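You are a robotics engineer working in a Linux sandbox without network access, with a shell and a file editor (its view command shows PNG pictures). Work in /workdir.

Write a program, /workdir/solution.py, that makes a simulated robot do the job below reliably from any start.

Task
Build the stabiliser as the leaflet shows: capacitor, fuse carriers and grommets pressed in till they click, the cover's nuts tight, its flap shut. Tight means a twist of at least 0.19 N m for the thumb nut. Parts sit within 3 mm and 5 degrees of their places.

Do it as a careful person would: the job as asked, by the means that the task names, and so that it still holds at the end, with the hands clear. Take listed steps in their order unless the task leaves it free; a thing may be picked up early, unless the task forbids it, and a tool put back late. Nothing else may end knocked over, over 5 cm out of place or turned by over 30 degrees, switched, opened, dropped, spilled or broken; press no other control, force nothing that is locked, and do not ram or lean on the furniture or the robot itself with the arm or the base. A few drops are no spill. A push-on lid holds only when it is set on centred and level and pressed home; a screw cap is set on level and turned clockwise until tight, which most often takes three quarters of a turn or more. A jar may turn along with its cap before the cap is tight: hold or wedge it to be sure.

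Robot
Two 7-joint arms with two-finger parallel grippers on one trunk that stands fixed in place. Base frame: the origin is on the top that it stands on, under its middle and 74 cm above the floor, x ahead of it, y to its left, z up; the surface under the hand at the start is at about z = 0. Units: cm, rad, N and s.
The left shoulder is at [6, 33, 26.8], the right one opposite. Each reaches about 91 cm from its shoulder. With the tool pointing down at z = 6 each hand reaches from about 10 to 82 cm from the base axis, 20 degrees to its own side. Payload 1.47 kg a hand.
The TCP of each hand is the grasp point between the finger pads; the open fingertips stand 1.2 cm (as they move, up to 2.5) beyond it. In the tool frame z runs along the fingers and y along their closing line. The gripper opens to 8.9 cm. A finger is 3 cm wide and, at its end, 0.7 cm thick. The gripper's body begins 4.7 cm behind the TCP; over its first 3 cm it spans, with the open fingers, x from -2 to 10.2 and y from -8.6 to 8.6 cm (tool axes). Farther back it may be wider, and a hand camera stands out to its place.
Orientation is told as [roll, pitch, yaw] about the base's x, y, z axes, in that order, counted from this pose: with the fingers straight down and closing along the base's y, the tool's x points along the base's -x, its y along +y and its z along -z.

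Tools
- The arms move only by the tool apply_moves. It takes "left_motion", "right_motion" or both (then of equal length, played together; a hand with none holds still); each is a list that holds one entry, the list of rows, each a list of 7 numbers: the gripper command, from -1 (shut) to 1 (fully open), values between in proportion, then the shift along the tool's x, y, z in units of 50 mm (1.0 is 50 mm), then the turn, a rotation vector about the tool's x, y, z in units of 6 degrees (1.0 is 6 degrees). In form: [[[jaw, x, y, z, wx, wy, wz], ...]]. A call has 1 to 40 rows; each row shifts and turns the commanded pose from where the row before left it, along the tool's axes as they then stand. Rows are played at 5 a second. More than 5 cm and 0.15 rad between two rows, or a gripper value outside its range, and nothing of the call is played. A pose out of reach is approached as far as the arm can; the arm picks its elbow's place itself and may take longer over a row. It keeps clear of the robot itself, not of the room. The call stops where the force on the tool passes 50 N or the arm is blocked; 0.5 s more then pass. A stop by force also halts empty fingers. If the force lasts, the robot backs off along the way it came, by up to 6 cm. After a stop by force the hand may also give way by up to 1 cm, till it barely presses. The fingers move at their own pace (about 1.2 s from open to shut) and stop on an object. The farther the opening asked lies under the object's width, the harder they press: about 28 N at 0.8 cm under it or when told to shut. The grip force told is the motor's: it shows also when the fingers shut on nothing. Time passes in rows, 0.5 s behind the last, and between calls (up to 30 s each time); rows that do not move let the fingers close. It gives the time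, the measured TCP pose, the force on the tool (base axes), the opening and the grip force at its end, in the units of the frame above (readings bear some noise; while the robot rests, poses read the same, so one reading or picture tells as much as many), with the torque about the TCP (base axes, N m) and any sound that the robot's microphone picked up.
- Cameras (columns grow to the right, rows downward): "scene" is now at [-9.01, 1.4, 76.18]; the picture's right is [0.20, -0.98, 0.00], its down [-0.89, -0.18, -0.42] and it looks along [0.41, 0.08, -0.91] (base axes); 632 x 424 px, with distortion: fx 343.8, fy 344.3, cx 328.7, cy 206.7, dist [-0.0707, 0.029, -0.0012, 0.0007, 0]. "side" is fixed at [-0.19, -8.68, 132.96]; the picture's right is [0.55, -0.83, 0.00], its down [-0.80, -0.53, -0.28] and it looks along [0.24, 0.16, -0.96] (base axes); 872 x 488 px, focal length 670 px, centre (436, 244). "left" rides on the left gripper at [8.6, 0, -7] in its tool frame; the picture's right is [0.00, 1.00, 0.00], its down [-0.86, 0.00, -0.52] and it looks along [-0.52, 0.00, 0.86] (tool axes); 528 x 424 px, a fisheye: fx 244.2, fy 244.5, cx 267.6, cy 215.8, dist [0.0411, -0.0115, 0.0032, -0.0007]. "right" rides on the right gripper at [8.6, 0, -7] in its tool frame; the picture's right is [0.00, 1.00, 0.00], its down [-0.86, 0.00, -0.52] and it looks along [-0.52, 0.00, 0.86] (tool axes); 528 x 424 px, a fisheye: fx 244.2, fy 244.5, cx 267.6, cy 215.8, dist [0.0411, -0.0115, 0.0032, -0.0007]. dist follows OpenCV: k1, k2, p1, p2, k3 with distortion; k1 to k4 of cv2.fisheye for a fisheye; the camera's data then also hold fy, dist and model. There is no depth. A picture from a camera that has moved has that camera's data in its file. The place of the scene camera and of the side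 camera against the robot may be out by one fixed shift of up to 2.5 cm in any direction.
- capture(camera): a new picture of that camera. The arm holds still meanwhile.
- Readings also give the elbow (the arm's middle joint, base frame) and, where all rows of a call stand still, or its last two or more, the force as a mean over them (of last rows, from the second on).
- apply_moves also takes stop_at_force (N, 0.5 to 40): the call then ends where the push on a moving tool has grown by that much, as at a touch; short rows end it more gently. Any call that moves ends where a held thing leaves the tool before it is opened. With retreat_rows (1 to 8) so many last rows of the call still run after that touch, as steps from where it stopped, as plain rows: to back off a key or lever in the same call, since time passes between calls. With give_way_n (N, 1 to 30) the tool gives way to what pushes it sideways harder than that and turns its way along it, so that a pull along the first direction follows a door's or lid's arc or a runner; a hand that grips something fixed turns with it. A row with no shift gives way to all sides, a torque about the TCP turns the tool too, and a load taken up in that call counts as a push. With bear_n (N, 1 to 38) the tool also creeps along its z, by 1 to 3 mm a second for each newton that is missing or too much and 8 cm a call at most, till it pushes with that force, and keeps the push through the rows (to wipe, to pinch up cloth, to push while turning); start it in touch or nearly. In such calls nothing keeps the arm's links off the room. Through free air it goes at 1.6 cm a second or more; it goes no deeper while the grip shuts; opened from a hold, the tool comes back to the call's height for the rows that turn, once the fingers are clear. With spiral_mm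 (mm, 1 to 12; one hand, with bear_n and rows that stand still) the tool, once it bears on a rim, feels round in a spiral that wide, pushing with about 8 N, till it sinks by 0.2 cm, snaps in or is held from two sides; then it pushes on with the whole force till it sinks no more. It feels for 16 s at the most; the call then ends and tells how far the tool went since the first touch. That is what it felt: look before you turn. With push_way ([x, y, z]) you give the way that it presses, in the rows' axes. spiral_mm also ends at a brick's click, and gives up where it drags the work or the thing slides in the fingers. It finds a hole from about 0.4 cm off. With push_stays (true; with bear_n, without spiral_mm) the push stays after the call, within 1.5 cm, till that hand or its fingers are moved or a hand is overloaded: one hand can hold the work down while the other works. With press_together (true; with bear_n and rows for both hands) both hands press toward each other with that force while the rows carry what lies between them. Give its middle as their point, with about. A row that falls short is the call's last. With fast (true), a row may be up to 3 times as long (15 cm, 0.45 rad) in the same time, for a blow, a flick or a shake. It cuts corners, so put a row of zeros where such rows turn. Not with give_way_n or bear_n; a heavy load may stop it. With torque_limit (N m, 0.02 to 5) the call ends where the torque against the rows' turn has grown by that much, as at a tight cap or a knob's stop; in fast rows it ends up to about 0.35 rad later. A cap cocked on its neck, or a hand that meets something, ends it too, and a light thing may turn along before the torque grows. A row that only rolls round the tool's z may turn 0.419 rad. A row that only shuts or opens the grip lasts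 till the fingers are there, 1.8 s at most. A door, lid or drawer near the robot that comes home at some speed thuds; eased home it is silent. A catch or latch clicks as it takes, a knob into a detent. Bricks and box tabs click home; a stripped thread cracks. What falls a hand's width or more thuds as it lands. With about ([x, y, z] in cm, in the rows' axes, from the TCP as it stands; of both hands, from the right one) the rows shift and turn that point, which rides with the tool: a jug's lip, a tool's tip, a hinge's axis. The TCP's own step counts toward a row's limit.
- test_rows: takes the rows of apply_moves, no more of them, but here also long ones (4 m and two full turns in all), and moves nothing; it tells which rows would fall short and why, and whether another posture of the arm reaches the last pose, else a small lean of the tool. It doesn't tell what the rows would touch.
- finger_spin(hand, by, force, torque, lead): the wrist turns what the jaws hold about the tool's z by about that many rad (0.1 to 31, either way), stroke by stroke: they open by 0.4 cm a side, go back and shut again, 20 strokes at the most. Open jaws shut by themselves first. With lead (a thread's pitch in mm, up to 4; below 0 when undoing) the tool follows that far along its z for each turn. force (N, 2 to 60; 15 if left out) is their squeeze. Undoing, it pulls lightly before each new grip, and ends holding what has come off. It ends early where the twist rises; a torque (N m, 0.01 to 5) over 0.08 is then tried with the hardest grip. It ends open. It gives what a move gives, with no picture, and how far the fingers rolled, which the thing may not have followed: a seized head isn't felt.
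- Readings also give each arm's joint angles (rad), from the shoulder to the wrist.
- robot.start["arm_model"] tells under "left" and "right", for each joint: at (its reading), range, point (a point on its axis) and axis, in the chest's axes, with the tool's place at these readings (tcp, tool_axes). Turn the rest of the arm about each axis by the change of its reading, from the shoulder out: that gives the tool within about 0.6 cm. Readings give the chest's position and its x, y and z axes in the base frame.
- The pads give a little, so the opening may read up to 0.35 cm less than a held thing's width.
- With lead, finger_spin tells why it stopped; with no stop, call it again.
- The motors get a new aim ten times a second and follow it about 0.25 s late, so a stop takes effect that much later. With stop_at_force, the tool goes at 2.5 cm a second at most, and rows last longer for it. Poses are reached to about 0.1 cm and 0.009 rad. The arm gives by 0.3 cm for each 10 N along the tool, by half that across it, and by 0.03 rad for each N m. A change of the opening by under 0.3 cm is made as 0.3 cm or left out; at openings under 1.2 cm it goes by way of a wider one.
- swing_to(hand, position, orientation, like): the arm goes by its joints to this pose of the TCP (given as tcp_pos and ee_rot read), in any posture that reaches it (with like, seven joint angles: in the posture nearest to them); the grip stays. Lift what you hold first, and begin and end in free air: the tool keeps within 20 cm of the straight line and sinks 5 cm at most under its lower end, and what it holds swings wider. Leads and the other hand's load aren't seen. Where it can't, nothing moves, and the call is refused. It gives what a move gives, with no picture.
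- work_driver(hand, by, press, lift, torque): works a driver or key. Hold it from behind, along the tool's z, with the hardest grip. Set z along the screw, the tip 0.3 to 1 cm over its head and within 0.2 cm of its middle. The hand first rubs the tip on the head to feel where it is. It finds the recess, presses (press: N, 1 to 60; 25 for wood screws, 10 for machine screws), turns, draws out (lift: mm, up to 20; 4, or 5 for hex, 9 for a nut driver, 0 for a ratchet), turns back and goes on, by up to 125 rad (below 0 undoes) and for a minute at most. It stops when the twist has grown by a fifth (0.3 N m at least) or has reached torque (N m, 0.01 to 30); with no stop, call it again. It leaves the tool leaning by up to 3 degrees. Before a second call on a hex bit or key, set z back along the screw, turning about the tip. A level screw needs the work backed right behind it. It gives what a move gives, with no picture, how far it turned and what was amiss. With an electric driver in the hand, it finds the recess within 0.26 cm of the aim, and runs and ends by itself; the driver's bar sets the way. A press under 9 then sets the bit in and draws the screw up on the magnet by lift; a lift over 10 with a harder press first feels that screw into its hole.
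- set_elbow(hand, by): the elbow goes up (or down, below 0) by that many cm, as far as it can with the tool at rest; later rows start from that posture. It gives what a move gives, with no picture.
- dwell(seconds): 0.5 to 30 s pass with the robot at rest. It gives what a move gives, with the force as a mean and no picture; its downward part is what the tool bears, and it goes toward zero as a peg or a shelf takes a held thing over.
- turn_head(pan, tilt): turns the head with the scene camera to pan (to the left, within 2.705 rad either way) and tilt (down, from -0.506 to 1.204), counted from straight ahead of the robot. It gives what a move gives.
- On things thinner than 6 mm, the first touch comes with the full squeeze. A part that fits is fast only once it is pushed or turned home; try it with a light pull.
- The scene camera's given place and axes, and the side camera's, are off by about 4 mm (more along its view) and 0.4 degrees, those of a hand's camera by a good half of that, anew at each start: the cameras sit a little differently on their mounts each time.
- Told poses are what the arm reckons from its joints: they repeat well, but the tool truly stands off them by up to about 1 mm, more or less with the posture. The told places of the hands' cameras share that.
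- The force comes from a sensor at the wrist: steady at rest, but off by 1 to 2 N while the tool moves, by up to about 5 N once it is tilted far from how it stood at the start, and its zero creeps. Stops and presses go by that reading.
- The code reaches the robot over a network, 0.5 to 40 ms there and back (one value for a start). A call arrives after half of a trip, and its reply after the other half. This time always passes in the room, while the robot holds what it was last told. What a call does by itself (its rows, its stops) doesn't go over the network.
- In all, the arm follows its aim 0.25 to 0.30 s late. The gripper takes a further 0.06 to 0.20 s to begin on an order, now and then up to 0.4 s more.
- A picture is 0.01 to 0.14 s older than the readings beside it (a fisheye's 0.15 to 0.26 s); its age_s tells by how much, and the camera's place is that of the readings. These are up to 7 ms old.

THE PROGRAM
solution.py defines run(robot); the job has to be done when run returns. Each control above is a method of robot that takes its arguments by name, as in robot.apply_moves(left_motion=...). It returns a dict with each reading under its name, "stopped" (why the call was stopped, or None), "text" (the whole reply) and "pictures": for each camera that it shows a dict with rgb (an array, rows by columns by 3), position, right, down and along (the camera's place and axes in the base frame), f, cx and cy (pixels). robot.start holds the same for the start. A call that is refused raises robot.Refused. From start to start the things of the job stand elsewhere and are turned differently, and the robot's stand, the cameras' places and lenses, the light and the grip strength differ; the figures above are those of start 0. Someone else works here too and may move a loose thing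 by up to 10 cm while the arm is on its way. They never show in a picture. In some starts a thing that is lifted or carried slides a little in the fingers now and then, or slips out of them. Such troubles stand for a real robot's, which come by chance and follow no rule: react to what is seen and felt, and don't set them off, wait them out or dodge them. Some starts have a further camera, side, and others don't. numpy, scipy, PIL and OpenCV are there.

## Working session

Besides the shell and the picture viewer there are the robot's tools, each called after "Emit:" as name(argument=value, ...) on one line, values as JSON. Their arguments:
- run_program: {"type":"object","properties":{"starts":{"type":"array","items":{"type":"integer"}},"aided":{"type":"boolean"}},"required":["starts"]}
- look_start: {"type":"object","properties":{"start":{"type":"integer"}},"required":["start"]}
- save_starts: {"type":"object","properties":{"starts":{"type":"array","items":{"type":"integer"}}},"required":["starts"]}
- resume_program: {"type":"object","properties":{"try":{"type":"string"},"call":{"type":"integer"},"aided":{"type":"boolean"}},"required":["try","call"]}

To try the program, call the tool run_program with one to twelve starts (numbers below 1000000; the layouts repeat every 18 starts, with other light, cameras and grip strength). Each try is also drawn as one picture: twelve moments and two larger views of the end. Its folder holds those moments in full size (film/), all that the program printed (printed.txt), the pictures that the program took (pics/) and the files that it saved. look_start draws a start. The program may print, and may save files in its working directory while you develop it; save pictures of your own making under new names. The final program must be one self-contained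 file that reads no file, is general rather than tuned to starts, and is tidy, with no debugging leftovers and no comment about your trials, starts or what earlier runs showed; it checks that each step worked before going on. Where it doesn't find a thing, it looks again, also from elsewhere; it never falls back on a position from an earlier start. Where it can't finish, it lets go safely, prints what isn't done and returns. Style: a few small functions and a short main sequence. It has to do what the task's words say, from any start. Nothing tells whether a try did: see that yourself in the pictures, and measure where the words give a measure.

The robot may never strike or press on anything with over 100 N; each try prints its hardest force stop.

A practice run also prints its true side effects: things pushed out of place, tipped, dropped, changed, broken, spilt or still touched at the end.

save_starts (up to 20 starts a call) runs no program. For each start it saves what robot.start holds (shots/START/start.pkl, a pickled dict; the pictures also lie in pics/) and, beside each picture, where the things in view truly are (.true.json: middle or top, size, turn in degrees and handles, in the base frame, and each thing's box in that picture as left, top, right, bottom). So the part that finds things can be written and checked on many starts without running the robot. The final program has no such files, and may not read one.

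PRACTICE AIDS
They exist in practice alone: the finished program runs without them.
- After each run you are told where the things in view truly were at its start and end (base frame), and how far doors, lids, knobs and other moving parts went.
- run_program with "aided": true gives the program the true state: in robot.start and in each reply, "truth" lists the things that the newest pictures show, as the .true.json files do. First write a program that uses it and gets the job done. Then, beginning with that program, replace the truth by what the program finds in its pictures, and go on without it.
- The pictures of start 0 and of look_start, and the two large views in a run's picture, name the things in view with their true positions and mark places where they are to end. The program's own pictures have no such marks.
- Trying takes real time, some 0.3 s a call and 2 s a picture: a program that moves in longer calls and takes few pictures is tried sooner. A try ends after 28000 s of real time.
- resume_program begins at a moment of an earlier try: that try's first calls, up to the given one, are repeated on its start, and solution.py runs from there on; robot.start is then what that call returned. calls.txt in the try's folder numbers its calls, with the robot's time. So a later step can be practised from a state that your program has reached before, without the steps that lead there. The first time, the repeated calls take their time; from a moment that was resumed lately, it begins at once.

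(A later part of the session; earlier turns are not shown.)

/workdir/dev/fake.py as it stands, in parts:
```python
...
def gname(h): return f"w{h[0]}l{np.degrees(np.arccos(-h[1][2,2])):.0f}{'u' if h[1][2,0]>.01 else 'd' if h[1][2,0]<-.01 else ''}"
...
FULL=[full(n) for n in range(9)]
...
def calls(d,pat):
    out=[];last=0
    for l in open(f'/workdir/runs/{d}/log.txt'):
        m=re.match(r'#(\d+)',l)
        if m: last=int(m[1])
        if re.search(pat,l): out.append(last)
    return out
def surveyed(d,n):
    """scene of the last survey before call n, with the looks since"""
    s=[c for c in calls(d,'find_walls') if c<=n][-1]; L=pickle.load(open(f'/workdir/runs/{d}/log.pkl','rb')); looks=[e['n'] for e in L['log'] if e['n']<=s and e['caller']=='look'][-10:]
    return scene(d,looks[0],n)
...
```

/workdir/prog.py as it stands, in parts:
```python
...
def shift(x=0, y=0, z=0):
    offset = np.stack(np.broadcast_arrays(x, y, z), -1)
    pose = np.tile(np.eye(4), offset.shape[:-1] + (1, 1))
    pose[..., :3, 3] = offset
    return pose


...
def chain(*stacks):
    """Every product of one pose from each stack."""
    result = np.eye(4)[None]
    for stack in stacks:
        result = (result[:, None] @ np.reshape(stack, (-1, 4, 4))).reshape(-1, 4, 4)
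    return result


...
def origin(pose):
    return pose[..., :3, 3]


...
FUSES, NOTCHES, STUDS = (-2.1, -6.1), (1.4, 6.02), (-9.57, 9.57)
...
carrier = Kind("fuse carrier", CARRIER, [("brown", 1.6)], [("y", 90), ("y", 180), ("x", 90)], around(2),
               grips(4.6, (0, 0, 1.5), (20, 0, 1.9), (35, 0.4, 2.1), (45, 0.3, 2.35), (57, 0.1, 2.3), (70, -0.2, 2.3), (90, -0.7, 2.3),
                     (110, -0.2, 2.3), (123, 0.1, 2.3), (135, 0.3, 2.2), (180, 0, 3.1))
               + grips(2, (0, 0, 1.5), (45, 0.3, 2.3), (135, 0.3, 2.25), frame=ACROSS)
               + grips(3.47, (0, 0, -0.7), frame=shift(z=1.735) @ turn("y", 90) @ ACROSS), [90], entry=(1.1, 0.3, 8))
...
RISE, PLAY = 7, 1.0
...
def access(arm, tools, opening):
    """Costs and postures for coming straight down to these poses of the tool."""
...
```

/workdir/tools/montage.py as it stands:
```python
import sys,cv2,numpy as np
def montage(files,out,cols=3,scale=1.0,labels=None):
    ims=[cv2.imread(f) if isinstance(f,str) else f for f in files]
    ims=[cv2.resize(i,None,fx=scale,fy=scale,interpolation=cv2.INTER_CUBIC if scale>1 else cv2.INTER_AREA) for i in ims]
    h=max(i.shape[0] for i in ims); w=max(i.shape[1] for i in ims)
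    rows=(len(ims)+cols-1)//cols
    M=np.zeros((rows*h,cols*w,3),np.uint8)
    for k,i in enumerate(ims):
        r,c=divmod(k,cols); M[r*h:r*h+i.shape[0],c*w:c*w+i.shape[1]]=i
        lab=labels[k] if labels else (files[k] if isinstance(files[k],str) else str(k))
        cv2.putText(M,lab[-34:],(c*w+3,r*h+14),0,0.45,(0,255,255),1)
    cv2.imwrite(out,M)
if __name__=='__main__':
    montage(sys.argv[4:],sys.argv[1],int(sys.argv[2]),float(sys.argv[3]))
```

```bash
cd /workdir; cat dev/debug.py dev/fake.py dev/inject.py; cat tools/lg tools/dev_solution.py tools/build.py; cat solution.py
```

```text
"""dev only: logs the robot's calls, keeps the truth, saves views"""
import sys,pickle,time,numpy as np
np.set_printoptions(precision=2,suppress=True,linewidth=200)
class Spy:
    def __init__(s,robot): s.r=robot; s.start=robot.start; s.Refused=robot.Refused; s.n=0; s.truth={}; s.last=[]; s.note(robot.start); s.t0=time.time(); s.out=sys.stdout; sys.stdout=open('log.txt','w',buffering=1)
    def note(s,r):
        if r.get('truth'):
            s.last=r['truth']
            for t in r['truth']: s.truth[(t['name'],round(t['centre'][0]/2),round(t['centre'][1]/2))]=t
    def __getattr__(s,name):
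        f=getattr(s.r,name)
        def call(**k):
            s.n+=1
            try: r=f(**k)
            except s.Refused as e:
                print(f'#{s.n} {name} REFUSED',str(e)[:300],{a:np.round(b,2) for a,b in k.items() if a in('position','like')}); raise
            s.note(r)
            if name in('capture','test_rows'): print(f'#{s.n} {name}',k.get('camera',''),f'({time.time()-s.t0:.0f}s)'); return r
            h=k.get('hand') or ('left' if 'left_motion' in k else 'right')
            extra=[l[:150] for l in r['text'].split('\n') if l and not l.startswith(('left_','right_','chest','head ','time_s','left joints allow','right joints allow','stopped in','hardest','stops so','truth'))]
            opt={a:b for a,b in k.items() if a not in('hand','left_motion','right_motion','position','orientation','like')}
            if name=='finger_spin' or 'torque_limit' in k: extra=[r[h+'_wrist_torque'],r[h+'_gripper_force'],[l for l in r['text'].split('\n') if not l.startswith(('left_','right_','chest','head ','time_s','truth'))]]
            if 'stop_at_force' in k: extra+=[l for l in r['text'].split('\n') if l.startswith('hardest')]
            dq=f"dq={abs(np.array(k['like'])-r[h+'_joint angles']).max():.2f} q={np.array(r[h+'_joint angles'])}" if 'like' in k else ''
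            print(f"#{s.n} {name[:5]} {h[0]} t={r.get('time_s')} p={r[h+'_tcp_pos']} F={r[h+'_force']} w={r[h+'_gripper_width']}",dq,opt or '',('STOP '+r['stopped'][:70]) if r['stopped'] else '',extra or '')
            return r
        return call

def run(robot,main=None,before=None):
    import shutil,importlib.util,traceback
    shutil.copy('/workdir/prog.py','prog_used.py')
    import prog as P
    robot=Spy(robot); log=[]
    def yaw(p): return np.degrees(np.arctan2(p[1,0],p[0,0]))
    def near(name,c):
        ts=[t for t in robot.last if name.split()[-1] in t['name']]
        if not ts: return ''
        t=min(ts,key=lambda t:np.linalg.norm(np.array(t['centre'])-c)); return f"truth {t['centre']} yaw {t.get('yaw')} tilt {t.get('tilt')}"
    def wrap(name,show,owner=P):
        f=getattr(owner,name)
        def g(*a,**k):
            t=time.process_time(); r=f(*a,**k); s=show(r,*a,**k)
            if s: print(f'  {name} [{time.process_time()-t:.1f}s]',s)
            return r
        setattr(owner,name,g)
    def pic(v,arm):
        log.append(dict(n=robot.n,side=arm.side,tool=v.tool,opening=arm.width,pose=v.pose,truth=robot.last,held=arm.held and (arm.held.kind.name,arm.held.pose),unit=arm.room.unit and arm.room.unit.pose,joined=len(arm.room.unit.kind.solid.pieces) if arm.room.unit else 0,caller=sys._getframe(2).f_code.co_name))
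        pickle.dump(dict(log=log,truth=list(robot.truth.values()),height=arm.room.height),open('log.pkl','wb'))
    wrap('picture',pic,P.Arm)
    def ref(r,kind,pose,views,freedom,frame=None,**k):
        c=P.Thing(kind,r[0]).centre; d=P.step_of(P.inv(frame)@r[0]@P.inv(pose)@frame) if frame is not None else np.r_[c-P.Thing(kind,pose).centre,P.step_of(r[0]@P.inv(pose))[3:]]
        return f"{kind.name} c={c} yaw={yaw(r[0]):.1f} up={r[0][2,:3]} share={r[1]:.2f} moved={d[:3]} {np.degrees(d[3:]).round(1)} {near(kind.name,c)}"+(f" mount={P.step_of(r[2])*[1,1,1,57,57,57]}" if 'mount' in k else '')
    wrap('refine',ref)
    wrap('match',lambda r,kind,views,spot,h=None:f"{kind.name} n={len(views)} c={P.Thing(kind,r[0][2]).centre} up={r[0][2][2,:3]} q={r[0][1]:.2f} s={[round(x[0]) for x in r]}"+(' raised' if h else ''))
    wrap('choose',lambda r,*a:'; '.join(f"{c:.1f} {arm.side} w{h[0]} lean{np.degrees(np.arccos(-h[1][2,2])):.0f} cam{h[1][2,0]:.1f} {'' if t is None else P.origin(t)}" for c,arm,h,t in r) or 'NONE')
    wrap('find_walls',lambda r,room,*a:f'{room.right:.1f} {room.back:.1f}',P.Room)
    init=P.Trouble.__init__
    def tinit(s,*a): print('  TROUBLE',type(s).__name__,*a,'<',[sys._getframe(i).f_code.co_name for i in (1,2,3)]); Exception.__init__(s,*a)
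    P.Trouble.__init__=tinit
    tr=P.Arm.travel; dumps=[]
    def travel(arm,goal,joints):
        try: return tr(arm,goal,joints)
        except P.NoWay:
            if len(dumps)<12:
                import copy
                a,b,room=copy.copy(arm),copy.copy(arm.other),copy.copy(arm.room); room.views=[]; room.tree=None
                for x,y in((a,b),(b,a)): x.robot=x.reply=None; x.room=room; x.other=y
                dumps.append(robot.n); pickle.dump((a,goal,joints),open(f'noway{len(dumps)}_{robot.n}.pkl','wb'))
            raise
    P.Arm.travel=travel
    at=P.attempt
    def attempt(arms,step,args,stale):
        if step.__name__!='push_home' or 'snap' not in arms[0].room.heard: print('== STEP',step.__name__,getattr(args[0],'name','') if args else '',f'call {robot.n} cpu {time.process_time():.0f}')
        return at(arms,step,args,stale)
    P.attempt=attempt
    fe,ln,br,state=P.feel,P.Arm.line,P.bear,{}
    def where(arm):
        g=state['goal']; return (arm.pose[:3,3]-g[:3,3])@arm.room.unit.pose[:3,:3]
    def feel(arm,goal):
        state.update(goal=goal,n=''); r=fe(arm,goal); print(f"  OFFER {state['n']}{'+' if r else '-'}"); return r
    def bear(arm,force,track,**k):
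        a=where(arm); br(arm,force,track,**k); b=where(arm); how='s' if k else 'x' if abs(track[9]@arm.room.unit.pose[:3,0])>.1 else 'y'
        state['n']+=f"{how}{b[2]:.2f} "; print(f"  PROBE bear {how} from {a} to {b} F {arm.force} {arm.reply['stopped']}")
    def line(arm,goal,*a,**k):
        r=ln(arm,goal,*a,**k); who=sys._getframe(1).f_code.co_name
        if who in('feel','press_down','tighten_nut') and 'stop_at_force' in k and 'goal' in state:
            if who=='feel' and k['stop_at_force']!=6: state['n']+=f"{where(arm)[2]:.2f} "
            print(f"  PROBE {who} {k['stop_at_force']:.0f}N end {where(arm)} tilt {np.degrees(P.step_of(P.inv(state['goal'])@arm.pose)[3:]).round(1)} F {arm.force} {'stop' if not r else ''} {arm.room.heard}")
        return r
    P.feel,P.Arm.line,P.bear=feel,line,bear
    wrap('snatches',lambda r,*a:'SNATCH '+('; '.join(f"{c:.1f} {arm.side} w{h[0]:.1f}" for c,arm,h,t in r[:3]) or 'NONE'))
    wrap('search_case',lambda r,arms,kind:'INCASE '+(f"{r[0].centre} local {P.place(P.inv(arms[0].room.unit.pose),[r[0].centre])[0]} {near(kind.name,r[0].centre)}" if r[0] else 'nothing'))
    wrap('flush_edge',lambda r,pose,view:f"up={r[2,:3]} {near('grommet',pose[:3,3])}")
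    if before: before(robot)
    try: (main or P.run)(robot)
    except Exception: traceback.print_exc(file=sys.stdout)
    print(f'== END call {robot.n} cpu {time.process_time():.0f}')

def resumed(robot,tryname,done):
    """arms as they were in an earlier try, with `done` parts in the case"""
    import prog as P,re
    n=int(tryname.split('start')[1])%18
    st=pickle.load(open(f'/workdir/shots/{n}/start.pkl','rb')); now=robot.start; robot.start=st
    room=P.Room(); arms=[P.Arm(robot,s,room) for s in('left','right')]; arms[0].other,arms[1].other=arms[::-1]
    L=pickle.load(open(f'/workdir/runs/{tryname}/log.pkl','rb'))
    room.right,room.back=[float(x) for x in re.findall(r'find_walls \S+ (\S+) (\S+)',open(f'/workdir/runs/{tryname}/log.txt').read())[-1]]
    for a in arms:
        places=P.shift(a.points[0,0]+np.array([[20],[28]]),a.points[0,1]*np.array([1,1.25]),50)
        j,c=a.postures(P.chain(places,P.around(8),P.DOWN)); a.home=j[c.argmin()]
    r=robot.dwell(seconds=.5)
    for a in arms:
        a.take(r); a.opening=a.width; e=[e for e in L['log'] if e['side']==a.side][-1]; a.mount=P.inv(e['tool']@a.eye)@e['pose']; a.calibrated=True
    kind=P.case
    seats=[(a[0] if len(a)==2 else P.cover if nm=='cover' else P.nut,a[-1]) for nm,f,*a in P.STEPS if a and f is not P.push_home]
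    for k,s in seats[:done]: kind=kind.joined(k,s)
    room.unit=P.Thing(kind,L['log'][-1]['unit']); room.free[:]=P.LEVELS>=L['height'][...,None]; room.index()
    return arms
import sys,pickle; sys.path[:0]=['/workdir','/workdir/dev','/workdir/tools']
from prog import *
from montage import montage
np.set_printoptions(precision=2,suppress=True,linewidth=170)
class Fake:
    class Refused(Exception): pass
    def __init__(s,n): s.start=pickle.load(open(f'/workdir/shots/{n}/start.pkl','rb'))
def setup(n):
    r=Fake(n); room=Room(); L,R=Arm(r,'left',room),Arm(r,'right',room); L.other,R.other=R,L
    return r,room,L,R
def teleport(*arms):
    def travel(s,goal,joints):
        route=s.route(joints); print('  travel',s.side,origin(goal),joints,'vias',len(route)-1); s.joints=joints; s.pose=goal; s.parked=False
    Arm.travel=travel
import glob,json
def dataset(d,n0=0,n1=1e9):
    L=pickle.load(open(d+'/log.pkl','rb')); views=[]
    files=[f for f in sorted(glob.glob(d+'/pics/*.png'),key=lambda f:int(f.split('/')[-1].split('_')[0])) if f.endswith(('left.png','right.png')) and '/000_' not in f]
    for e,f in zip(L['log'],files[max(len(files)-len(L['log']),0):]):
        if not n0<=e.get('n',0)<=n1: continue
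        p=json.load(open(f[:-4]+'.json')); p['rgb']=cv2.imread(f)[:,:,::-1].copy()
        v=View(p,e['tool'],e['opening']); v.__dict__.update(e); views.append(v)
    return views,L
def gam(im,g=.65): return (255*(np.clip(im,0,255)/255.)**g).astype(np.uint8)[:,:,::-1].copy()
def hmap(h,s=3,top=12):
    im=cv2.applyColorMap((np.clip(h/top,0,1)*255).astype(np.uint8),cv2.COLORMAP_TURBO)[::-1,::-1]; return cv2.resize(im,None,fx=s,fy=s,interpolation=0)
KIND={'stabiliser case':'case','painted cover':'cover','capacitor':'capacitor','fuse carrier':'carrier','cable grommet':'grommet','thumb nut':'nut'}
KIND={k:globals()[v] for k,v in KIND.items()}
def datasets(pat="01[23]*"):
    for d in sorted(glob.glob("/workdir/runs/"+pat)):
        try: views,L=dataset(d)
        except FileNotFoundError: continue
        yield d.split('/')[-1],views,L
def overlay(kind,pose,v,r=None,s=300,reach=2):
    c=place(pose,[kind.solid.centre])[0]; p=v.project(c); R=int((r or kind.size*1.25)*244/norm(origin(v.pose)-c))
    p=np.round(p); im=cv2.resize(gam(cv2.getRectSubPix(v.rgb,(2*R+1,2*R+1),tuple(map(float,p)))),(s,s),interpolation=cv2.INTER_CUBIC); k=s/(2*R+1)
    pts,ac,tg=trace(kind,pose,v,reach); px=v.project(place(pose,pts))
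    for a,b in zip(px,tg):
        cv2.circle(im,tuple(np.round(((a-p+R+.5)*k-.5)*16).astype(int)),16,(0,0,255) if norm(a-b)>1 else (255,0,255),-1,cv2.LINE_AA,4)
    return im
def sheet(ims,n,f='v/m.png'):
    ims=list(ims)+[ims[0]*0]*(-len(ims)%n); cv2.imwrite('/workdir/'+f,np.vstack([np.hstack(ims[i:i+n]) for i in range(0,len(ims),n)]))
def label(im,t): cv2.putText(im,t,(3,14),0,.45,(0,255,255),1,cv2.LINE_AA); return im
FLAT_=np.array([1,1,.01,.001,.001,.3]); MOUNT_=np.array([.2,.2,.3,.004,.004,.004])
def calibrated():
    f='/tmp/mounts.pkl'
    import os
    M=pickle.load(open(f,'rb')) if os.path.exists(f) else {}
    for d,views,L in datasets():
        sv=[v for v in views if v.tag=='survey']
        for side in('left','right'):
            if (d,side) not in M:
                sp=spots(case,sv,1)[0]
                vs=[v for v in views if v.tag=='stabiliser case' and v.side==side]
                pose=match(case,vs,sp)[0][2]; vs+=best_views(case,[v for v in sv if v.side==side],sp,2)
                pose=shift(*origin(pose)[:2])@turn('z',np.degrees(np.arctan2(pose[1,0],pose[0,0])))
                M[d,side]=refine(case,pose,vs,FLAT_,mount=MOUNT_,reaches=(8,6,3,2,2))[2]; pickle.dump(M,open(f,'wb'))
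        for v in views: v.pose=v.told@M[d,v.side]
        yield d,views,L
def closeviews(views,L,name):
    ts=[t for t in L['truth'] if t['name']==name]
    for t in ts:
        vs=[v for v in views if v.tag==name and min(ts,key=lambda u:norm(v.project(np.array(u['centre']))-v.centre-[0,-30])) is t]
        if vs: yield t,vs
def world(d,views):
    r,room,A,B=setup(int(d.split('start')[1])%18); arms=[A,B]
    sv=[v for v in views if v.tag=='survey']; room.find_walls(sv,.5)
    for arm in arms:
        places = shift(arm.points[0, 0] + np.array([[20], [28]]), arm.points[0, 1] * np.array([1, 1.25]), 50)
        joints, cost = arm.postures(chain(places, around(8), DOWN)); arm.home=arm.joints=joints[cost.argmin()]
    room.redraw(sv); room.carve(*views)
    sp=spots(case,sv,1)[0]; room.unit=Thing(case,refine(case,match(case,best_views(case,sv,sp),sp)[0][2],best_views(case,sv,sp),FLAT)[0]); room.clear(CASE,room.unit.pose,1.3)
    for s in room.fixtures: room.clear(s,np.eye(4),1)
    return room,arms,sv
def gname(h): return f"w{h[0]}l{np.degrees(np.arccos(-h[1][2,2])):.0f}{'u' if h[1][2,0]>.01 else 'd' if h[1][2,0]<-.01 else ''}"
def worst(room,tool,opening):
    b=gripper(opening).balls(); c=place(tool,b[:,:3]); g=np.array([room.gap(c[i:i+1],b[i:i+1,3]) for i in range(len(b))]); k=g.argmin()
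    return f"{g[k]:.2f} ball {b[k]} at {c[k]} (case {place(inv(room.unit.pose),c[k:k+1])[0]})"
def explain(arms,kind,P,play=1.4,lim=-1.5):
    room=arms[0].room
    for w,g in kind.holds:
        Ts=chain(P,kind.turns,g); Ts=Ts[(Ts[:,2,2]<-.45)&(abs(Ts[:,2,1])<.3)]
        if not len(Ts): continue
        b=gripper(w+play).balls(); gp=np.min([room.gap(place(shift(z=z)@Ts,b[:,:3]),b[:,3]) for z in (0,1.5,4)],0); T=Ts[gp.argmax()]
        if gp.max()>lim: print('  ',gname((w,g)),f'{gp.max():.2f}',worst(room,T,w+play).split('(')[0],[a.postures(shift(z=RISE)@T[None],T[None])[1] for a in arms])
def why(arm,T):
    st=T[None]; self=arm
    rate=Arm.rate; got=[]
    def r(s,j,re): got.append((j,re)); return rate(s,j,re)
    Arm.rate=r; arm.postures(st); Arm.rate=rate
    J,R=got[0]; seen=[]
    for j,re in zip(J,R):
        if not re or any(abs(j-k).max()<.3 for k in seen): continue
        seen.append(j); joints=j[None]
        balls = gripper(4.0).balls(1.5)
        body, tips = self.body(joints), place(self.frames(joints)[:, 7] @ self.tool, balls[:, :3])
        centres, radii = np.concatenate([body, tips], 1), np.r_[self.radii, balls[:, 3]]
        outer, inner = np.r_[self.link >= 6, np.ones(len(balls), bool)], self.link <= 2
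        other, palm = self.other, gripper(OPEN).balls(3)
        theirs = np.vstack([other.body(other.home), place(other.frames(other.home)[7] @ other.tool, palm[:, :3])])
        gaps = [self.room.gap(body[:, ~inner], self.radii[~inner]), (self.room.wall_distance(body) - self.radii).min(1),
                between(centres, radii, theirs[None], np.r_[other.radii, palm[:, 3]] + 1),
                between(centres[:, outer], radii[outer], body[:, inner], self.radii[inner])]
        print('   ',arm.side,j,f'slack {arm.slack(j):.2f} room/wall/other/self',np.ravel(gaps))
def runviews(d,n0=0,n1=1e9):
    views,L=dataset('/workdir/runs/'+d,n0,n1)
    return views,L
NAMED={k.name:k for k in (case,cover,capacitor,carrier,grommet,nut)}
def crop(v,c,r,s=250):
    p=v.project(np.array(c,float)); R=int(r*244/norm(origin(v.pose)-c)); return cv2.resize(gam(cv2.getRectSubPix(v.rgb,(2*R+1,2*R+1),tuple(map(float,np.round(p))))),(s,s),interpolation=cv2.INTER_CUBIC)
def full(n):
    kind=case
    seats=[(a[0] if len(a)==2 else cover if nm=='cover' else nut,a[-1]) for nm,f,*a in STEPS if a and f is not push_home]
    for k,s in seats[:n]: kind=kind.joined(k,s)
    return kind
def unitkind(v):
    return next(k for k in FULL if len(k.solid.pieces)>=v.joined)
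FULL=[full(n) for n in range(9)]
def truepose(v,name='stabiliser case'):
    t=[t for t in v.truth if t['name']==name][0]; return shift(*t['centre'][:2])@turn('z',t['yaw'])
def rel(a,b):
    d=step_of(inv(a)@b); return np.r_[d[:3],np.degrees(d[3:])]
def parts(self,joints,hand=None):
    balls = self.hand() if hand is None else hand
    body, tips = self.body(joints), place(self.frames(joints)[:, 7] @ self.tool, balls[:, :3])
    centres, radii = np.concatenate([body, tips], 1), np.r_[self.radii, balls[:, 3]]
    outer, inner = np.r_[self.link >= 6, np.ones(len(balls), bool)], self.link <= 2
    other, palm = self.other, gripper(OPEN).balls(3); posture=other.joints
    theirs = np.vstack([other.body(posture), place(other.frames(posture)[7] @ other.tool, palm[:, :3])])
    return dict(room=self.room.gap(body[:, ~inner], self.radii[~inner]),wall=(self.room.wall_distance(body) - self.radii).min(1),other=between(centres, radii, theirs[None], np.r_[other.radii, palm[:, 3]] + 1),
                self=between(centres[:, outer], radii[outer], body[:, inner], self.radii[inner]),hand=self.room.gap(tips, balls[:, 3]))
def noway(pat):
    a,goal,j=pickle.load(open(glob.glob('/workdir/runs/'+pat)[0],'rb')); a.room.index(); return a,goal,j
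def scene(d,n0,n1):
    """room as of the views between two calls"""
    import re
    views,L=runviews(d,n0,n1); r,room,A,B=setup(int(d.split('start')[1])%18); arms=[A,B]
    room.right,room.back=[float(x) for x in re.findall(r'find_walls \S+ (\S+) (\S+)',open(f'/workdir/runs/{d}/log.txt').read())[-1]]
    for arm in arms:
        places = shift(arm.points[0, 0] + np.array([[20], [28]]), arm.points[0, 1] * np.array([1, 1.25]), 50)
        joints, cost = arm.postures(chain(places, around(8), DOWN)); arm.home=arm.joints=joints[cost.argmin()]
    vs=[v for v in views if n0<=v.n<=n1 and v.caller=='look']
    room.redraw(vs[:10]); room.unit=Thing(unitkind(vs[-1]),vs[-1].unit); room.clear(room.unit.kind.solid,room.unit.pose,1.3)
    for s in room.fixtures: room.clear(s,np.eye(4),1)
    room.carve(*vs[10:]); room.seated=SEATS[:[len(k.solid.pieces) for k in FULL].index(len(room.unit.kind.solid.pieces))]
    return room,arms,vs
import re
def calls(d,pat):
    out=[];last=0
    for l in open(f'/workdir/runs/{d}/log.txt'):
        m=re.match(r'#(\d+)',l)
        if m: last=int(m[1])
        if re.search(pat,l): out.append(last)
    return out
def surveyed(d,n):
    """scene of the last survey before call n, with the looks since"""
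    s=[c for c in calls(d,'find_walls') if c<=n][-1]; L=pickle.load(open(f'/workdir/runs/{d}/log.pkl','rb')); looks=[e['n'] for e in L['log'] if e['n']<=s and e['caller']=='look'][-10:]
    return scene(d,looks[0],n)
SEATS=[(a[0] if len(a)==2 else cover if nm=='cover' else nut,a[-1]) for nm,f,*a in STEPS if a and f is not push_home]
"""dev only: drops parts on purpose and offsets goals, to exercise the recovery"""
import numpy as np,os
def arm_faults(robot,rate=.6,kinds=None,offset=.15,seed=None,most=1):
    import prog as P
    start=int(os.getcwd().split('start')[-1]); rnd=np.random.default_rng(start if seed is None else seed+start); done={}
    offer,feel,attempt=P.offer,P.feel,P.attempt; step=[0]
    def att(*a): step[0]+=1; return attempt(*a)
    def off(arm,seat):
        kind=arm.held.kind; r=rate.get(kind.name.split()[-1],0) if isinstance(rate,dict) else rate
        if done.setdefault(step[0],0)<most:
            done[step[0]]+=1
            if rnd.random()<r:
                goal=(arm.room.unit.pose@seat)[:3,3]+[0,0,arm.pose[2,3]+3]-[0,0,(arm.room.unit.pose@seat)[2,3]]; here=arm.pose[:3,3]; u=rnd.choice([0,.3,.5,.7,.85,1])
                way=goal-here; way[2]=0; T=P.shift(*(u*way+[0,0,(max(15,here[2]+2)-here[2])*min(2*u,1)]))@arm.pose
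                T=(P.shift(*T[:3,3])@P.around(8)@P.shift(*-T[:3,3])@T) if u else T[None]
                j,c=arm.postures(T); P.first_of(zip(c,[arm]*8,T,j))
                print(f'  INJECT drop {kind.name} u={u} at {arm.pose[:3,3]}')
                w=arm.width; arm.held=None; arm.line(P.shift(*(way/np.linalg.norm(way)*6*(0<u<1)))@arm.pose,w+1.5,pace=rnd.uniform(1.5,3),pause=3)
                raise P.Trouble('the part slipped out of the fingers (injected)')
        return offer(arm,seat)
    def fe(arm,goal):
        d=np.r_[rnd.uniform(-offset,offset,2),0]; print('  INJECT offset',d@arm.room.unit.pose[:3,:3]); return feel(arm,P.shift(*d)@goal)
    P.offer,P.attempt=off,att
    if offset: P.feel=fe
#!/bin/bash
# short log of runs: tools/lg 020
for d in /workdir/runs/$1*; do echo "#### ${d##*/}"; grep -E "^==|TROUBLE|OFFER|INJECT drop|SNATCH|INCASE|leant|REFUSED|Error|^Stopped" $d/log.txt | sed -E 's/  TROUBLE (Trouble )?/!/; s/  OFFER/o/; s/  INJECT drop .* (u=\S+).*/DROP \1/; s/.*SNATCH (\S+).*/snatch \1/; s/.*INCASE .*local (\[[^]]*\]).*/incase \1/; s/.*INCASE nothing/incase none/; s/.*injected.*//; s/== STEP /\n/; s/ cpu.*//; s/^#[0-9]+ swing_to REFUSED (.{25}).*/REF \1/; s/NoWay the arm finds no free way.*/nw/; s/ < \[.(\w+).*/<\1/; s/^#([0-9]+) .*leant(.{60}).*/LEANT \1 \2/' | uniq -c | sed -E 's/^ *1 //; s/^ *([0-9]+) (.*)/\2 x\1/' | tr '\n' ';' | sed -E 's/;;+/\n/g; s/^;//' | cut -c1-${2:-600}; echo; done
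import sys; sys.path[:0]=['/workdir','/workdir/dev']
import debug
def run(robot): debug.run(robot)
import glob
open('/workdir/prog.py','w').write('\n\n'.join(open(f).read() for f in sorted(glob.glob('/workdir/src/*.py'))))
import sys; sys.path[:0]=['/workdir','/workdir/dev']
import debug,inject,os
def run(robot):
    start=int(os.getcwd().split('start')[-1])
    debug.run(robot,before=lambda r:inject.arm_faults(r,rate=dict(capacitor=.4,carrier=.4,grommet=.7,nut=.5,cover=0),offset=.15))
```

```bash
cd /workdir; tools/lg 023 900
```

```text
#### 023_start1
place_case  call 4
press_in capacitor call 63;o 1.95 s0.64 +
press_in fuse carrier call 88;o 1.17 s0.53 +
press_in fuse carrier call 135;o 0.62 +
press_in grommet call 175;!nw x6;REF it found no way there; no x7;DROP u=1.0
o 1.40 +
press_in grommet call 284;incase [-4.1  -2.55  5.3 ];snatch inf;!NoWay no arm can get there<first_of x2;incase [6.58 0.32 5.96];snatch 3.2;!the fingers missed the grommet<pick;!NoWay no arm can get there<first_of;incase [-4.5   2.98  4.66];snatch inf;!NoWay no arm can get there<first_of x2;snatch 4.1;!the fingers missed the grommet<pick;incase [ 6.47 -0.09  6.  ];snatch 3.0;!the grommet has moved<pick;incase [ 0.97 -2.19  4.39];snatch inf;!NoWay no arm can get there<first_of;incase [ 0.34 -0.96  4.51];snatch inf;!NoWay no arm can get there<first_of;incase [-0.06 -2.46  4.67];snatch inf;!NoWay no arm can get there<first_of;Stopped at the grommet 2: no arm can get there. Not done: grommet 2, cover, thumb nut 1, thumb nut 2, flap.;== END call 619;

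#### 023_start11
place_case  call 4
press_in capacitor call 61;!the fingers missed the capacitor<pick;DROP u=0.85
incase [-7.04 -2.78  7.28];snatch 3.5;!the fingers missed the capacitor<pick;incase [ 5.71 -2.13  3.28];snatch 6.8;o 0.65 +
press_in fuse carrier call 266;REF it found no way there; no;o 1.12 s0.54 +
push_home fuse carrier call 317
press_in fuse carrier call 325;!nw;!NoWay no arm can get there<first_of;!nw;!NoWay no arm can get there<first_of;!nw;!NoWay no arm can get there<first_of;!nw;!NoWay no arm can get there<first_of;snatch 4.1;snatch 3.7 x5;snatch 3.8;!no grip suits the fuse carrier<fetch;o 0.31 +
push_home fuse carrier call 702;!the fuse carrier does not snap in<push_home x8;Stopped at the fuse carrier 2: the fuse carrier does not snap in. Not done: fuse carrier 2, grommet 1, grommet 2, cover, thumb nut 1, thumb nut 2, flap.;== END call 1026;

#### 023_start12
place_case  call 4
press_in capacitor call 61;DROP u=1.0
incase [8.38 3.3  5.69];snatch 5.2;!the part slipped out of the fingers<take;incase [6.35 0.32 4.14];snatch 5.2;o 0.27 +
press_in fuse carrier call 219;DROP u=1.0
!the part slipped out of the fingers<take;o 3.25 s3.21 -;o 3.24 s3.23 -;o 3.23 s3.19 -;!the fuse carrier does not go in<offer;!the part slipped out of the fingers<take;snatch 4.3;!the part slipped out of the fingers<take;o 3.16 s3.17 -;o 3.17 s3.15 - x2;!the fuse carrier does not go in<offer;o 3.07 s3.07 -;o 3.08 s3.05 -;o 3.08 s3.04 -;!the fuse carrier does not go in<offer;REF it found no way there; no;o 3.73 s3.73 -;o 3.75 s3.72 -;o 3.72 s3.71 -;!the fuse carrier does not go in<offer;Stopped at the fuse carrier 1: the fuse carrier does not go in. Not done: fuse carrier 1, fuse carrier 2, grommet 1, grommet 2, cover, thumb nut 1, thumb nut 2, flap.;REF it found no way there; no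;== END call 730;

#### 023_start14
place_case  call 4
press_in capacitor call 105;incase none;!no capacitor is to be seen<find;o 0.20 +
press_in fuse carrier call 194;o 0.90 s0.32 +
press_in fuse carrier call 238;o 1.11 s0.46 +
press_in grommet call 287;DROP u=1.0
snatch 1.5 x2;snatch 1.6;snatch 1.4;snatch 1.5 x2;snatch 1.6;!no grip suits the grommet<fetch;o 2.61 x1.15 +
press_in grommet call 524;incase [-0.55 -2.7   4.21];snatch inf;!NoWay no arm can get there<first_of;incase [-0.11 -2.54  4.42];snatch inf;!NoWay no arm can get there<first_of;incase [ 0.51 -2.48  3.43];snatch inf;!NoWay no arm can get there<first_of;incase [ 0.1  -1.46  5.18];snatch 4.4;!the fingers missed the grommet<pick;incase [-4.22  2.69  4.74];snatch inf;!NoWay no arm can get there<first_of;!nw;incase [-0.25 -2.77  4.55];snatch inf;!NoWay no arm can get there<first_of;!nw x2;incase [-0.57 -2.87  4.15];snatch 5.3;!the grommet has moved<pick;incase [6.31 1.12 6.29];snatch 3.0;!the fingers missed the grommet<pick;Stopped at the grommet 2: the fingers missed the grommet. Not done: grommet 2, cover, thumb nut 1, thumb nut 2, flap.;== END call 898;

#### 023_start16
place_case  call 4
press_in capacitor call 61;o 1.30 s0.41 +
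push_home capacitor call 90
press_in fuse carrier call 100;DROP u=0.0
o 1.13 s0.51 +
press_in fuse carrier call 194;snatch 3.9;snatch 3.7 x3;snatch 3.8;snatch 3.7;snatch 3.8;!no grip suits the fuse carrier<fetch;snatch 3.7;snatch 3.6;snatch 3.7 x2;snatch 3.9;snatch 3.7;snatch 3.6;!no grip suits the fuse carrier<fetch;snatch 3.8 x3;snatch 3.7 x2;snatch 3.8;snatch 3.6;!no grip suits the fuse carrier<fetch;snatch 3.7;snatch 3.8;snatch 3.7 x2;snatch 3.6;snatch 3.7;snatch 3.8;!no grip suits the fuse carrier<fetch;snatch 3.8;snatch 3.7 x2;snatch 3.8;snatch 3.6;snatch 3.7 x2;!no grip suits the fuse carrier<fetch;snatch 3.7;snatch 3.9;snatch 3.7;snatch 3.8 x2;snatch 3.9 x2;!no grip suits the fuse carrier<fetch;snatch 3.7 x2;snatch 3.8;snatch 3.7;snatch 3.9;snatch 3.7;snatch 3.9;!no grip suits the fuse carrier<fetch;snatch 3.7;snatch 3.8 x2;snatch 4.0;snatch 3.8;snatch 3.7;snatch 3.8;!no grip suits the fuse carrier<fetch;Stopped at the fuse carrier 2: no grip suits the fuse carri

#### 023_start17
place_case  call 4
press_in capacitor call 62;o 1.27 s0.10 +
press_in fuse carrier call 87;!the fingers missed the fuse carrier<pick;DROP u=0.0
!the part slipped out of the fingers<take;o 0.56 +
press_in fuse carrier call 292;!nw x2;snatch inf;!NoWay no arm can get there<first_of;!nw x11;!NoWay no arm can get there<first_of;incase none;!nw x2;!no fuse carrier is to be seen<find;!nw x10;!NoWay no arm can get there<first_of;incase none;!no fuse carrier is to be seen<find;!nw x7;snatch inf;!NoWay no arm can get there<first_of;!nw x12;snatch inf;!NoWay no arm can get there<first_of;!nw x12;!NoWay no arm can get there<first_of;incase none;!no fuse carrier is to be seen<find;!nw x10;!NoWay no arm can get there<first_of;incase [-3.67 -0.05  6.21];snatch 3.7;!the fuse carrier has moved<pick;!nw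 x2;snatch inf;!NoWay no arm can get there<first_of;Stopped at the fuse carrier 2: no arm can get there. Not done: fuse carrier 2, grommet 1, grommet 2, cover, thumb nut 1, thumb nut 2, flap.;== END call 661;

#### 023_start7
place_case  call 4
press_in capacitor call 59;o 1.19 s-0.28 +
press_in fuse carrier call 86;DROP u=0.0
snatch 4.1;o 0.54 +
press_in fuse carrier call 194;o 0.60 +
press_in grommet call 217;DROP u=0.3
!the part slipped out of the fingers<take;o 1.41 +
press_in grommet call 342;DROP u=0.7
!the fingers met something<pick;o 3.29 y3.25 y3.25 y3.25 -;o 3.36 y0.88 +
put_on_cover  call 470;o 1.52 s-0.24 +
tighten_nut  call 493;o 1.19 s0.29 +
tighten_nut  call 555;o 1.27 s0.45 +
shut_flap  call 583;== END call 594;

#### 023_start8
place_case  call 4
press_in capacitor call 102;DROP u=0.3
incase [-6.76  0.31  8.61];snatch 3.1;!the fingers missed the capacitor<pick;snatch 4.2;snatch 3.7;o 1.43 s0.15 +
press_in fuse carrier call 285;DROP u=1.0
o 3.09 s3.06 -;o 3.08 s3.10 -;o 3.09 s3.08 -;!the fuse carrier does not go in<offer;o 3.13 s3.10 -;o 3.11 s3.11 -;o 3.12 s3.09 -;!the fuse carrier does not go in<offer;o 3.07 s3.06 -;o 3.06 s3.03 -;o 3.04 s3.04 -;!the fuse carrier does not go in<offer;!NoWay no arm can get there<first_of;snatch inf;!NoWay no arm can get there<first_of;incase [-1.96 -1.72  4.42];snatch 3.9;o 0.58 +
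press_in fuse carrier call 720;snatch 8.6;!the fuse carrier has moved<pick;!nw x2;!the fuse carrier has moved<pick;!nw x10;incase [ 4.9  -2.75  2.76];snatch 5.9;snatch 2.8;snatch 2.7;snatch 2.6;snatch 2.7 x3;!no grip suits the fuse carrier<fetch;snatch 2.7;snatch 2.5;snatch 2.6;snatch 2.8;snatch 2.6;snatch 2.2 x2;!no grip suits the fuse carrier<fetch;snatch 2.4;snatch 2.1;snatch 2.2 x2;snatch 2.1;snatch 2.2 x2;!no grip suits the fuse carrier<fetch;snatch 2.4;snatch 2.2 x4;!no grip suits the fuse carrier<fetch;DROP u=0.85
!NoWay no arm can get there<first_of;incase [-7.4   1.43  5.35];snatch 3.8;!the fingers met something<pick;Stopped at the fuse carrier 2: the fingers met something. Not done: fuse carrier 2, grommet 1, grommet 2, cover, thumb nut 1, thumb nut 2, flap.;== END call 1542;
```

```bash
cd /workdir; cat > /tmp/a.py <<'E'
from fake import *
for d in ['021_start0','023_start1','021_start2','021_start3','020_start9','021_start5','021_start6','023_start7','023_start8','021_start10','023_start11','023_start12','021_start13','023_start14','022_start15','023_start16','023_start17','022_start4']:
    try:
        n=calls(d,'STEP press_in')[0]; room,arms,vs=surveyed(d,n)
    except Exception as e: print(d,'ERR',e); continue
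    U=room.unit.pose; out=[]
    for i,x in enumerate(FUSES):
        room.unit.kind=FULL[1+i]
        row=[]
        for k,h in enumerate(carrier.holds[:8]):
            if k>=4 and h[1][2,0]<0:
                c=[access(a,chain(U@shift(x,0,2.3),carrier.turns,h[1]),h[0]+PLAY)[0] for a in arms]
                row.append(gname(h)[4:]+' '+str(np.ravel(c).round(1)))
        out.append(' '.join(row))
    print(d,origin(U)[:2].round(0),round(np.degrees(np.arctan2(U[1,0],U[0,0]))),'|',' || '.join(out))
E
tools/py /tmp/a.py 2>&1 | sed 's/  */ /g'
```

```text
021_start0 [30. 16.] -96 | l35d [inf inf inf inf] l45d [inf inf inf inf] || l35d [inf 1.5 inf inf] l45d [inf 2.7 inf inf]
023_start1 [25. 12.] 56 | l35d [inf 0.8 inf 2.5] l45d [inf 2.1 inf 3.7] || l35d [inf 1.1 inf 2.5] l45d [inf 2.8 inf 3.9]
021_start2 [24. -5.] 144 | l35d [inf 0.7 inf 0.9] l45d [inf 1.8 inf 2. ] || l35d [inf 0.7 inf 0.9] l45d [inf 2.4 inf 2.5]
021_start3 [21. 13.] -89 | l35d [inf inf inf 2.] l45d [inf inf inf inf] || l35d [inf inf inf 2.2] l45d [inf inf inf inf]
020_start9 [24. -0.] -118 | l35d [inf 1.1 inf 0.6] l45d [inf 2.2 inf 1.7] || l35d [inf 1.1 inf 0.6] l45d [inf 2. inf 1.6]
021_start5 [ 6. 15.] -165 | l35d [inf 3.6 inf 3.1] l45d [inf inf inf inf] || l35d [inf 2.4 inf 1.6] l45d [inf inf inf inf]
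021_start6 [ 17. -16.] 9 | l35d [inf inf inf inf] l45d [inf inf inf inf] || l35d [inf inf inf inf] l45d [inf inf inf inf]
023_start7 [31. 0.] -102 | l35d [inf 1. inf 0.7] l45d [inf 2.1 inf 1.8] || l35d [inf 1.1 inf 0.7] l45d [inf 2. inf 1.6]
023_start8 [24. 1.] -10 | l35d [inf inf inf inf] l45d [inf inf inf inf] || l35d [inf inf inf inf] l45d [inf inf inf inf]
021_start10 [22. -6.] 42 | l35d [inf inf inf inf] l45d [inf inf inf inf] || l35d [inf inf inf inf] l45d [inf inf inf inf]
023_start11 [32. 9.] 81 | l35d [inf 0.7 inf 1.9] l45d [inf inf inf inf] || l35d [inf 0.7 inf 1.8] l45d [inf 1.8 inf 2.6]
023_start12 [32. 7.] -97 | l35d [inf 1.2 inf 0.7] l45d [inf 2.4 inf 1.8] || l35d [inf 1.3 inf 0.7] l45d [inf 2.2 inf inf]
021_start13 [19. 7.] 104 | l35d [inf 0.7 inf 1.6] l45d [inf 1.8 inf 2.5] || l35d [inf inf inf inf] l45d [inf inf inf inf]
023_start14 [ 20. -11.] 4 | l35d [inf inf inf inf] l45d [inf inf inf 3.5] || l35d [inf inf inf 3.] l45d [inf inf inf 3.2]
022_start15 [24. 0.] -89 | l35d [inf 2.1 inf 0.7] l45d [inf 3.2 inf 1.8] || l35d [inf 2.2 inf 0.7] l45d [inf inf inf 1.8]
023_start16 [ 25. -12.] -14 | l35d [inf inf inf 2.9] l45d [inf inf inf inf] || l35d [inf inf inf inf] l45d [inf inf inf inf]
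023_start17 [ 35. -13.] -92 | l35d [inf 1.3 inf 0.7] l45d [inf 2.3 inf 1.8] || l35d [inf 1.3 inf 0.7] l45d [inf 2. inf 1.7]
022_start4 [32. 6.] 3 | l35d [inf 1.3 inf 0.9] l45d [inf 3.3 inf 3. ] || l35d [inf 2.3 inf 1.9] l45d [inf inf inf inf]
```

```bash
cd /workdir; grep -nE "choose|TROUBLE|OFFER|PROBE|STEP" runs/023_start11/log.txt | sed -n '/STEP push_home fuse/,$p' | cut -c1-220 | awk 'NR<16 || NR>32' | head -50; grep -A14 "OFFER 0.31" runs/023_start11/log.txt | cut -c1-200
```

```text
470:== STEP push_home fuse carrier call 317 cpu 63
478:  PROBE press_down 12N end [ 2.12 -0.2   2.48] tilt [-0.1 44.6  0.1] F [ 0.9 -0.5  0.6] stop 
480:  PROBE press_down 17N end [ 2.07 -0.2   2.39] tilt [ 0.  44.6  0. ] F [ 0.7 -0.5  0.6] stop heard: snap
482:== STEP press_in fuse carrier call 325 cpu 64
501:  choose [0.5s] 6.3 right w4.6 lean45 cam-0.7 
513:  TROUBLE NoWay the arm finds no free way < ['travel', 'travel', 'first_of']
514:  TROUBLE NoWay no arm can get there < ['first_of', 'carry', 'offer']
576:  choose [0.5s] 5.7 right w4.6 lean45 cam-0.7 
577:  TROUBLE NoWay the arm finds no free way < ['travel', 'travel', 'first_of']
578:  TROUBLE NoWay no arm can get there < ['first_of', 'pick', 'fetch']
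634:  choose [0.5s] 5.7 right w4.6 lean45 cam-0.7 
635:  TROUBLE NoWay the arm finds no free way < ['travel', 'travel', 'first_of']
636:  TROUBLE NoWay no arm can get there < ['first_of', 'pick', 'fetch']
693:  choose [0.5s] 5.8 right w4.6 lean45 cam-0.7 
703:  TROUBLE NoWay the arm finds no free way < ['travel', 'travel', 'first_of']
1041:  PROBE press_down 31N end [ 2.14 -0.01  2.2 ] tilt [-0.4 42.4  0.3] F [ 0.  -0.5  2.2] stop 
1043:  PROBE press_down 36N end [2.21 0.07 2.2 ] tilt [-0.4 42.   0.3] F [ 0.  -0.5  2.7] stop 
1045:  TROUBLE Trouble the fuse carrier does not snap in < ['push_home', 'attempt', 'attempt']
1088:  PROBE press_down 12N end [2.36 0.05 2.21] tilt [-0.4 41.8 -0. ] F [ 0.3 -0.5  1.6] stop 
1090:  PROBE press_down 17N end [2.31 0.07 2.21] tilt [-0.4 41.9 -0. ] F [ 0.7 -1.2  1.4] stop 
1092:  PROBE press_down 22N end [2.32 0.08 2.21] tilt [-0.3 42.  -0.1] F [ 0.2 -1.   2. ] stop 
1094:  PROBE press_down 26N end [2.33 0.12 2.21] tilt [-0.3 41.7 -0.1] F [ 0.6 -0.3  2. ] stop 
1096:  PROBE press_down 31N end [2.27 0.06 2.21] tilt [-0.2 42.  -0.1] F [ 0.6 -0.6  1.6] stop 
1098:  PROBE press_down 36N end [2.26 0.04 2.21] tilt [-0.2 42.1 -0. ] F [ 0.4 -0.8  2.2] stop 
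1100:  TROUBLE Trouble the fuse carrier does not snap in < ['push_home', 'attempt', 'attempt']
1144:  PROBE press_down 12N end [ 2.16 -0.04  2.21] tilt [-0.3 42.2 -0.1] F [ 0.1 -0.8  1.6] stop 
1146:  PROBE press_down 17N end [2.17 0.01 2.21] tilt [-0.3 42.4  0.4] F [ 0.  -0.6  1.9] stop 
1148:  PROBE press_down 22N end [ 2.17 -0.03  2.21] tilt [-0.2 42.5  0.3] F [ 0.3 -1.2  1.1] stop 
1150:  PROBE press_down 26N end [ 2.16 -0.03  2.21] tilt [-0.3 42.5  0.2] F [ 0.5 -0.5  1.4] stop 
1152:  PROBE press_down 31N end [ 2.11 -0.06  2.21] tilt [-0.2 42.4  0.3] F [-0.2 -0.3  1.9] stop 
1154:  PROBE press_down 36N end [ 2.13 -0.07  2.21] tilt [-0.5 42.5  0.3] F [ 0.2 -0.3  1.8] stop 
1156:  TROUBLE Trouble the fuse carrier does not snap in < ['push_home', 'attempt', 'attempt']
1199:  PROBE press_down 12N end [2.08 0.12 0.85] tilt [ 64.5   0.9 167.7] F [0.5 0.6 0.7]  
1201:  PROBE press_down 17N end [2.1  0.13 0.8 ] tilt [ 64.5   0.9 167.7] F [0.6 0.8 0.6]  
1203:  PROBE press_down 22N end [2.11 0.14 0.52] tilt [ 64.5   0.9 167.7] F [0.5 0.6 0.5]  
1205:  PROBE press_down 26N end [2.12 0.11 0.31] tilt [ 64.5   0.9 167.7] F [0.5 0.9 0.3]  
1207:  PROBE press_down 31N end [2.14 0.11 0.08] tilt [ 64.5   0.9 167.7] F [0.3 1.1 0.3]  
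1209:  PROBE press_down 36N end [ 2.11  0.12 -0.03] tilt [ 64.5   0.9 167.7] F [0.2 0.8 0.3]  
1211:  TROUBLE Trouble the fuse carrier does not snap in < ['push_home', 'attempt', 'attempt']
1256:  PROBE press_down 12N end [ 2.22 -0.03  0.91] tilt [ -64.3   -0.4 -167.7] F [0.6 1.5 0.2]  
1258:  PROBE press_down 17N end [ 2.2  -0.03  0.73] tilt [ -64.5   -0.4 -167.7] F [0.3 0.8 0.4]  
1260:  PROBE press_down 22N end [ 2.19 -0.01  0.52] tilt [ -64.5   -0.4 -167.7] F [0.5 0.7 0.3]  
1262:  PROBE press_down 26N end [ 2.21 -0.06  0.29] tilt [ -64.5   -0.4 -167.7] F [ 0.6  0.8 -0.1]  
1264:  PROBE press_down 31N end [ 2.19 -0.08  0.06] tilt [ -64.5   -0.4 -167.7] F [0.4 0.3 0.1]  
1266:  PROBE press_down 36N end [ 2.19 -0.09 -0.01] tilt [ -64.5   -0.4 -167.7] F [0.8 0.9 0. ]  
1268:  TROUBLE Trouble the fuse carrier does not snap in < ['push_home', 'attempt', 'attempt']
1314:  PROBE press_down 12N end [ 2.24 -0.01  2.24] tilt [-0.3 41.7  0.5] F [ 0.9 -0.5  0.5] stop 
1316:  PROBE press_down 17N end [ 2.25 -0.    2.22] tilt [-0.3 41.6  0.5] F [ 0.5 -0.7  0.8] stop 
1318:  PROBE press_down 22N end [ 2.24 -0.03  2.22] tilt [-0.3 41.6  0.5] F [ 0.8 -0.8  1. ] stop 
1320:  PROBE press_down 26N end [ 2.19 -0.07  2.22] tilt [-0.1 41.7  0.4] F [ 0.5 -0.7  1.1] stop 
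  OFFER 0.31 +
#695 apply l t=1235.9 p=[30.66, 0.52, 6.45] F=[-0.8, 0.7, 1.9] w=4.6  {'stop_at_force': np.float64(12.0)} STOP stopped in row 8 (left hand): the force on the tool changed by as much 
  PROBE press_down 12N end [ 0.11 -0.08  0.08] tilt [ 0.3 -0.   0.1] F [-0.8  0.7  1.9] stop 
#696 apply l t=1237.8 p=[30.64, 0.52, 6.46] F=[-0.8, 0.7, 1.9] w=4.6  {'stop_at_force': np.float64(15.0)} STOP stopped in row 7 (left hand): the force on the tool changed by as much 
  PROBE press_down 15N end [ 0.1  -0.06  0.09] tilt [0.4 0.1 0. ] F [-0.8  0.7  1.9] stop 
#697 apply l t=1240.0 p=[30.63, 0.52, 6.46] F=[-1.4, 1.4, 2.3] w=4.6  {'stop_at_force': np.float64(18.0)} STOP stopped in row 9 (left hand): the force on the tool changed by as much 
  PROBE press_down 18N end [ 0.1  -0.05  0.09] tilt [0.4 0.1 0. ] F [-1.4  1.4  2.3] stop 
#698 apply l t=1242.4 p=[30.64, 0.51, 6.47] F=[-1.1, 1.0, 2.2] w=4.6  {'stop_at_force': np.float64(21.0)} STOP stopped in row 9 (left hand): the force on the tool changed by as much 
  PROBE press_down 21N end [ 0.09 -0.06  0.1 ] tilt [0.3 0.1 0. ] F [-1.1  1.   2.2] stop 
#699 apply l t=1244.9 p=[30.64, 0.52, 6.45] F=[-0.8, 1.0, 2.9] w=4.6  {'stop_at_force': np.float64(24.0)} STOP stopped in row 10 (left hand): the force on the tool changed by as muc 
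  PROBE press_down 24N end [ 0.1  -0.06  0.08] tilt [0.3 0.1 0. ] F [-0.8  1.   2.9] stop 
#700 apply l t=1247.6 p=[30.63, 0.53, 6.44] F=[-1.0, 1.3, 2.4] w=4.6  {'stop_at_force': np.float64(27.0)} STOP stopped in row 11 (left hand): the force on the tool changed by as muc 
  PROBE press_down 27N end [ 0.11 -0.05  0.07] tilt [ 0.2 -0.  -0.2] F [-1.   1.3  2.4] stop 
#701 apply l t=1249.2 p=[30.64, 0.53, 6.45] F=[1.0, 2.7, 3.1] w=5.56    
#702 apply l t=1251.1 p=[30.61, 0.45, 15.44] F=[-0.8, 0.5, 1.2] w=5.59    
```

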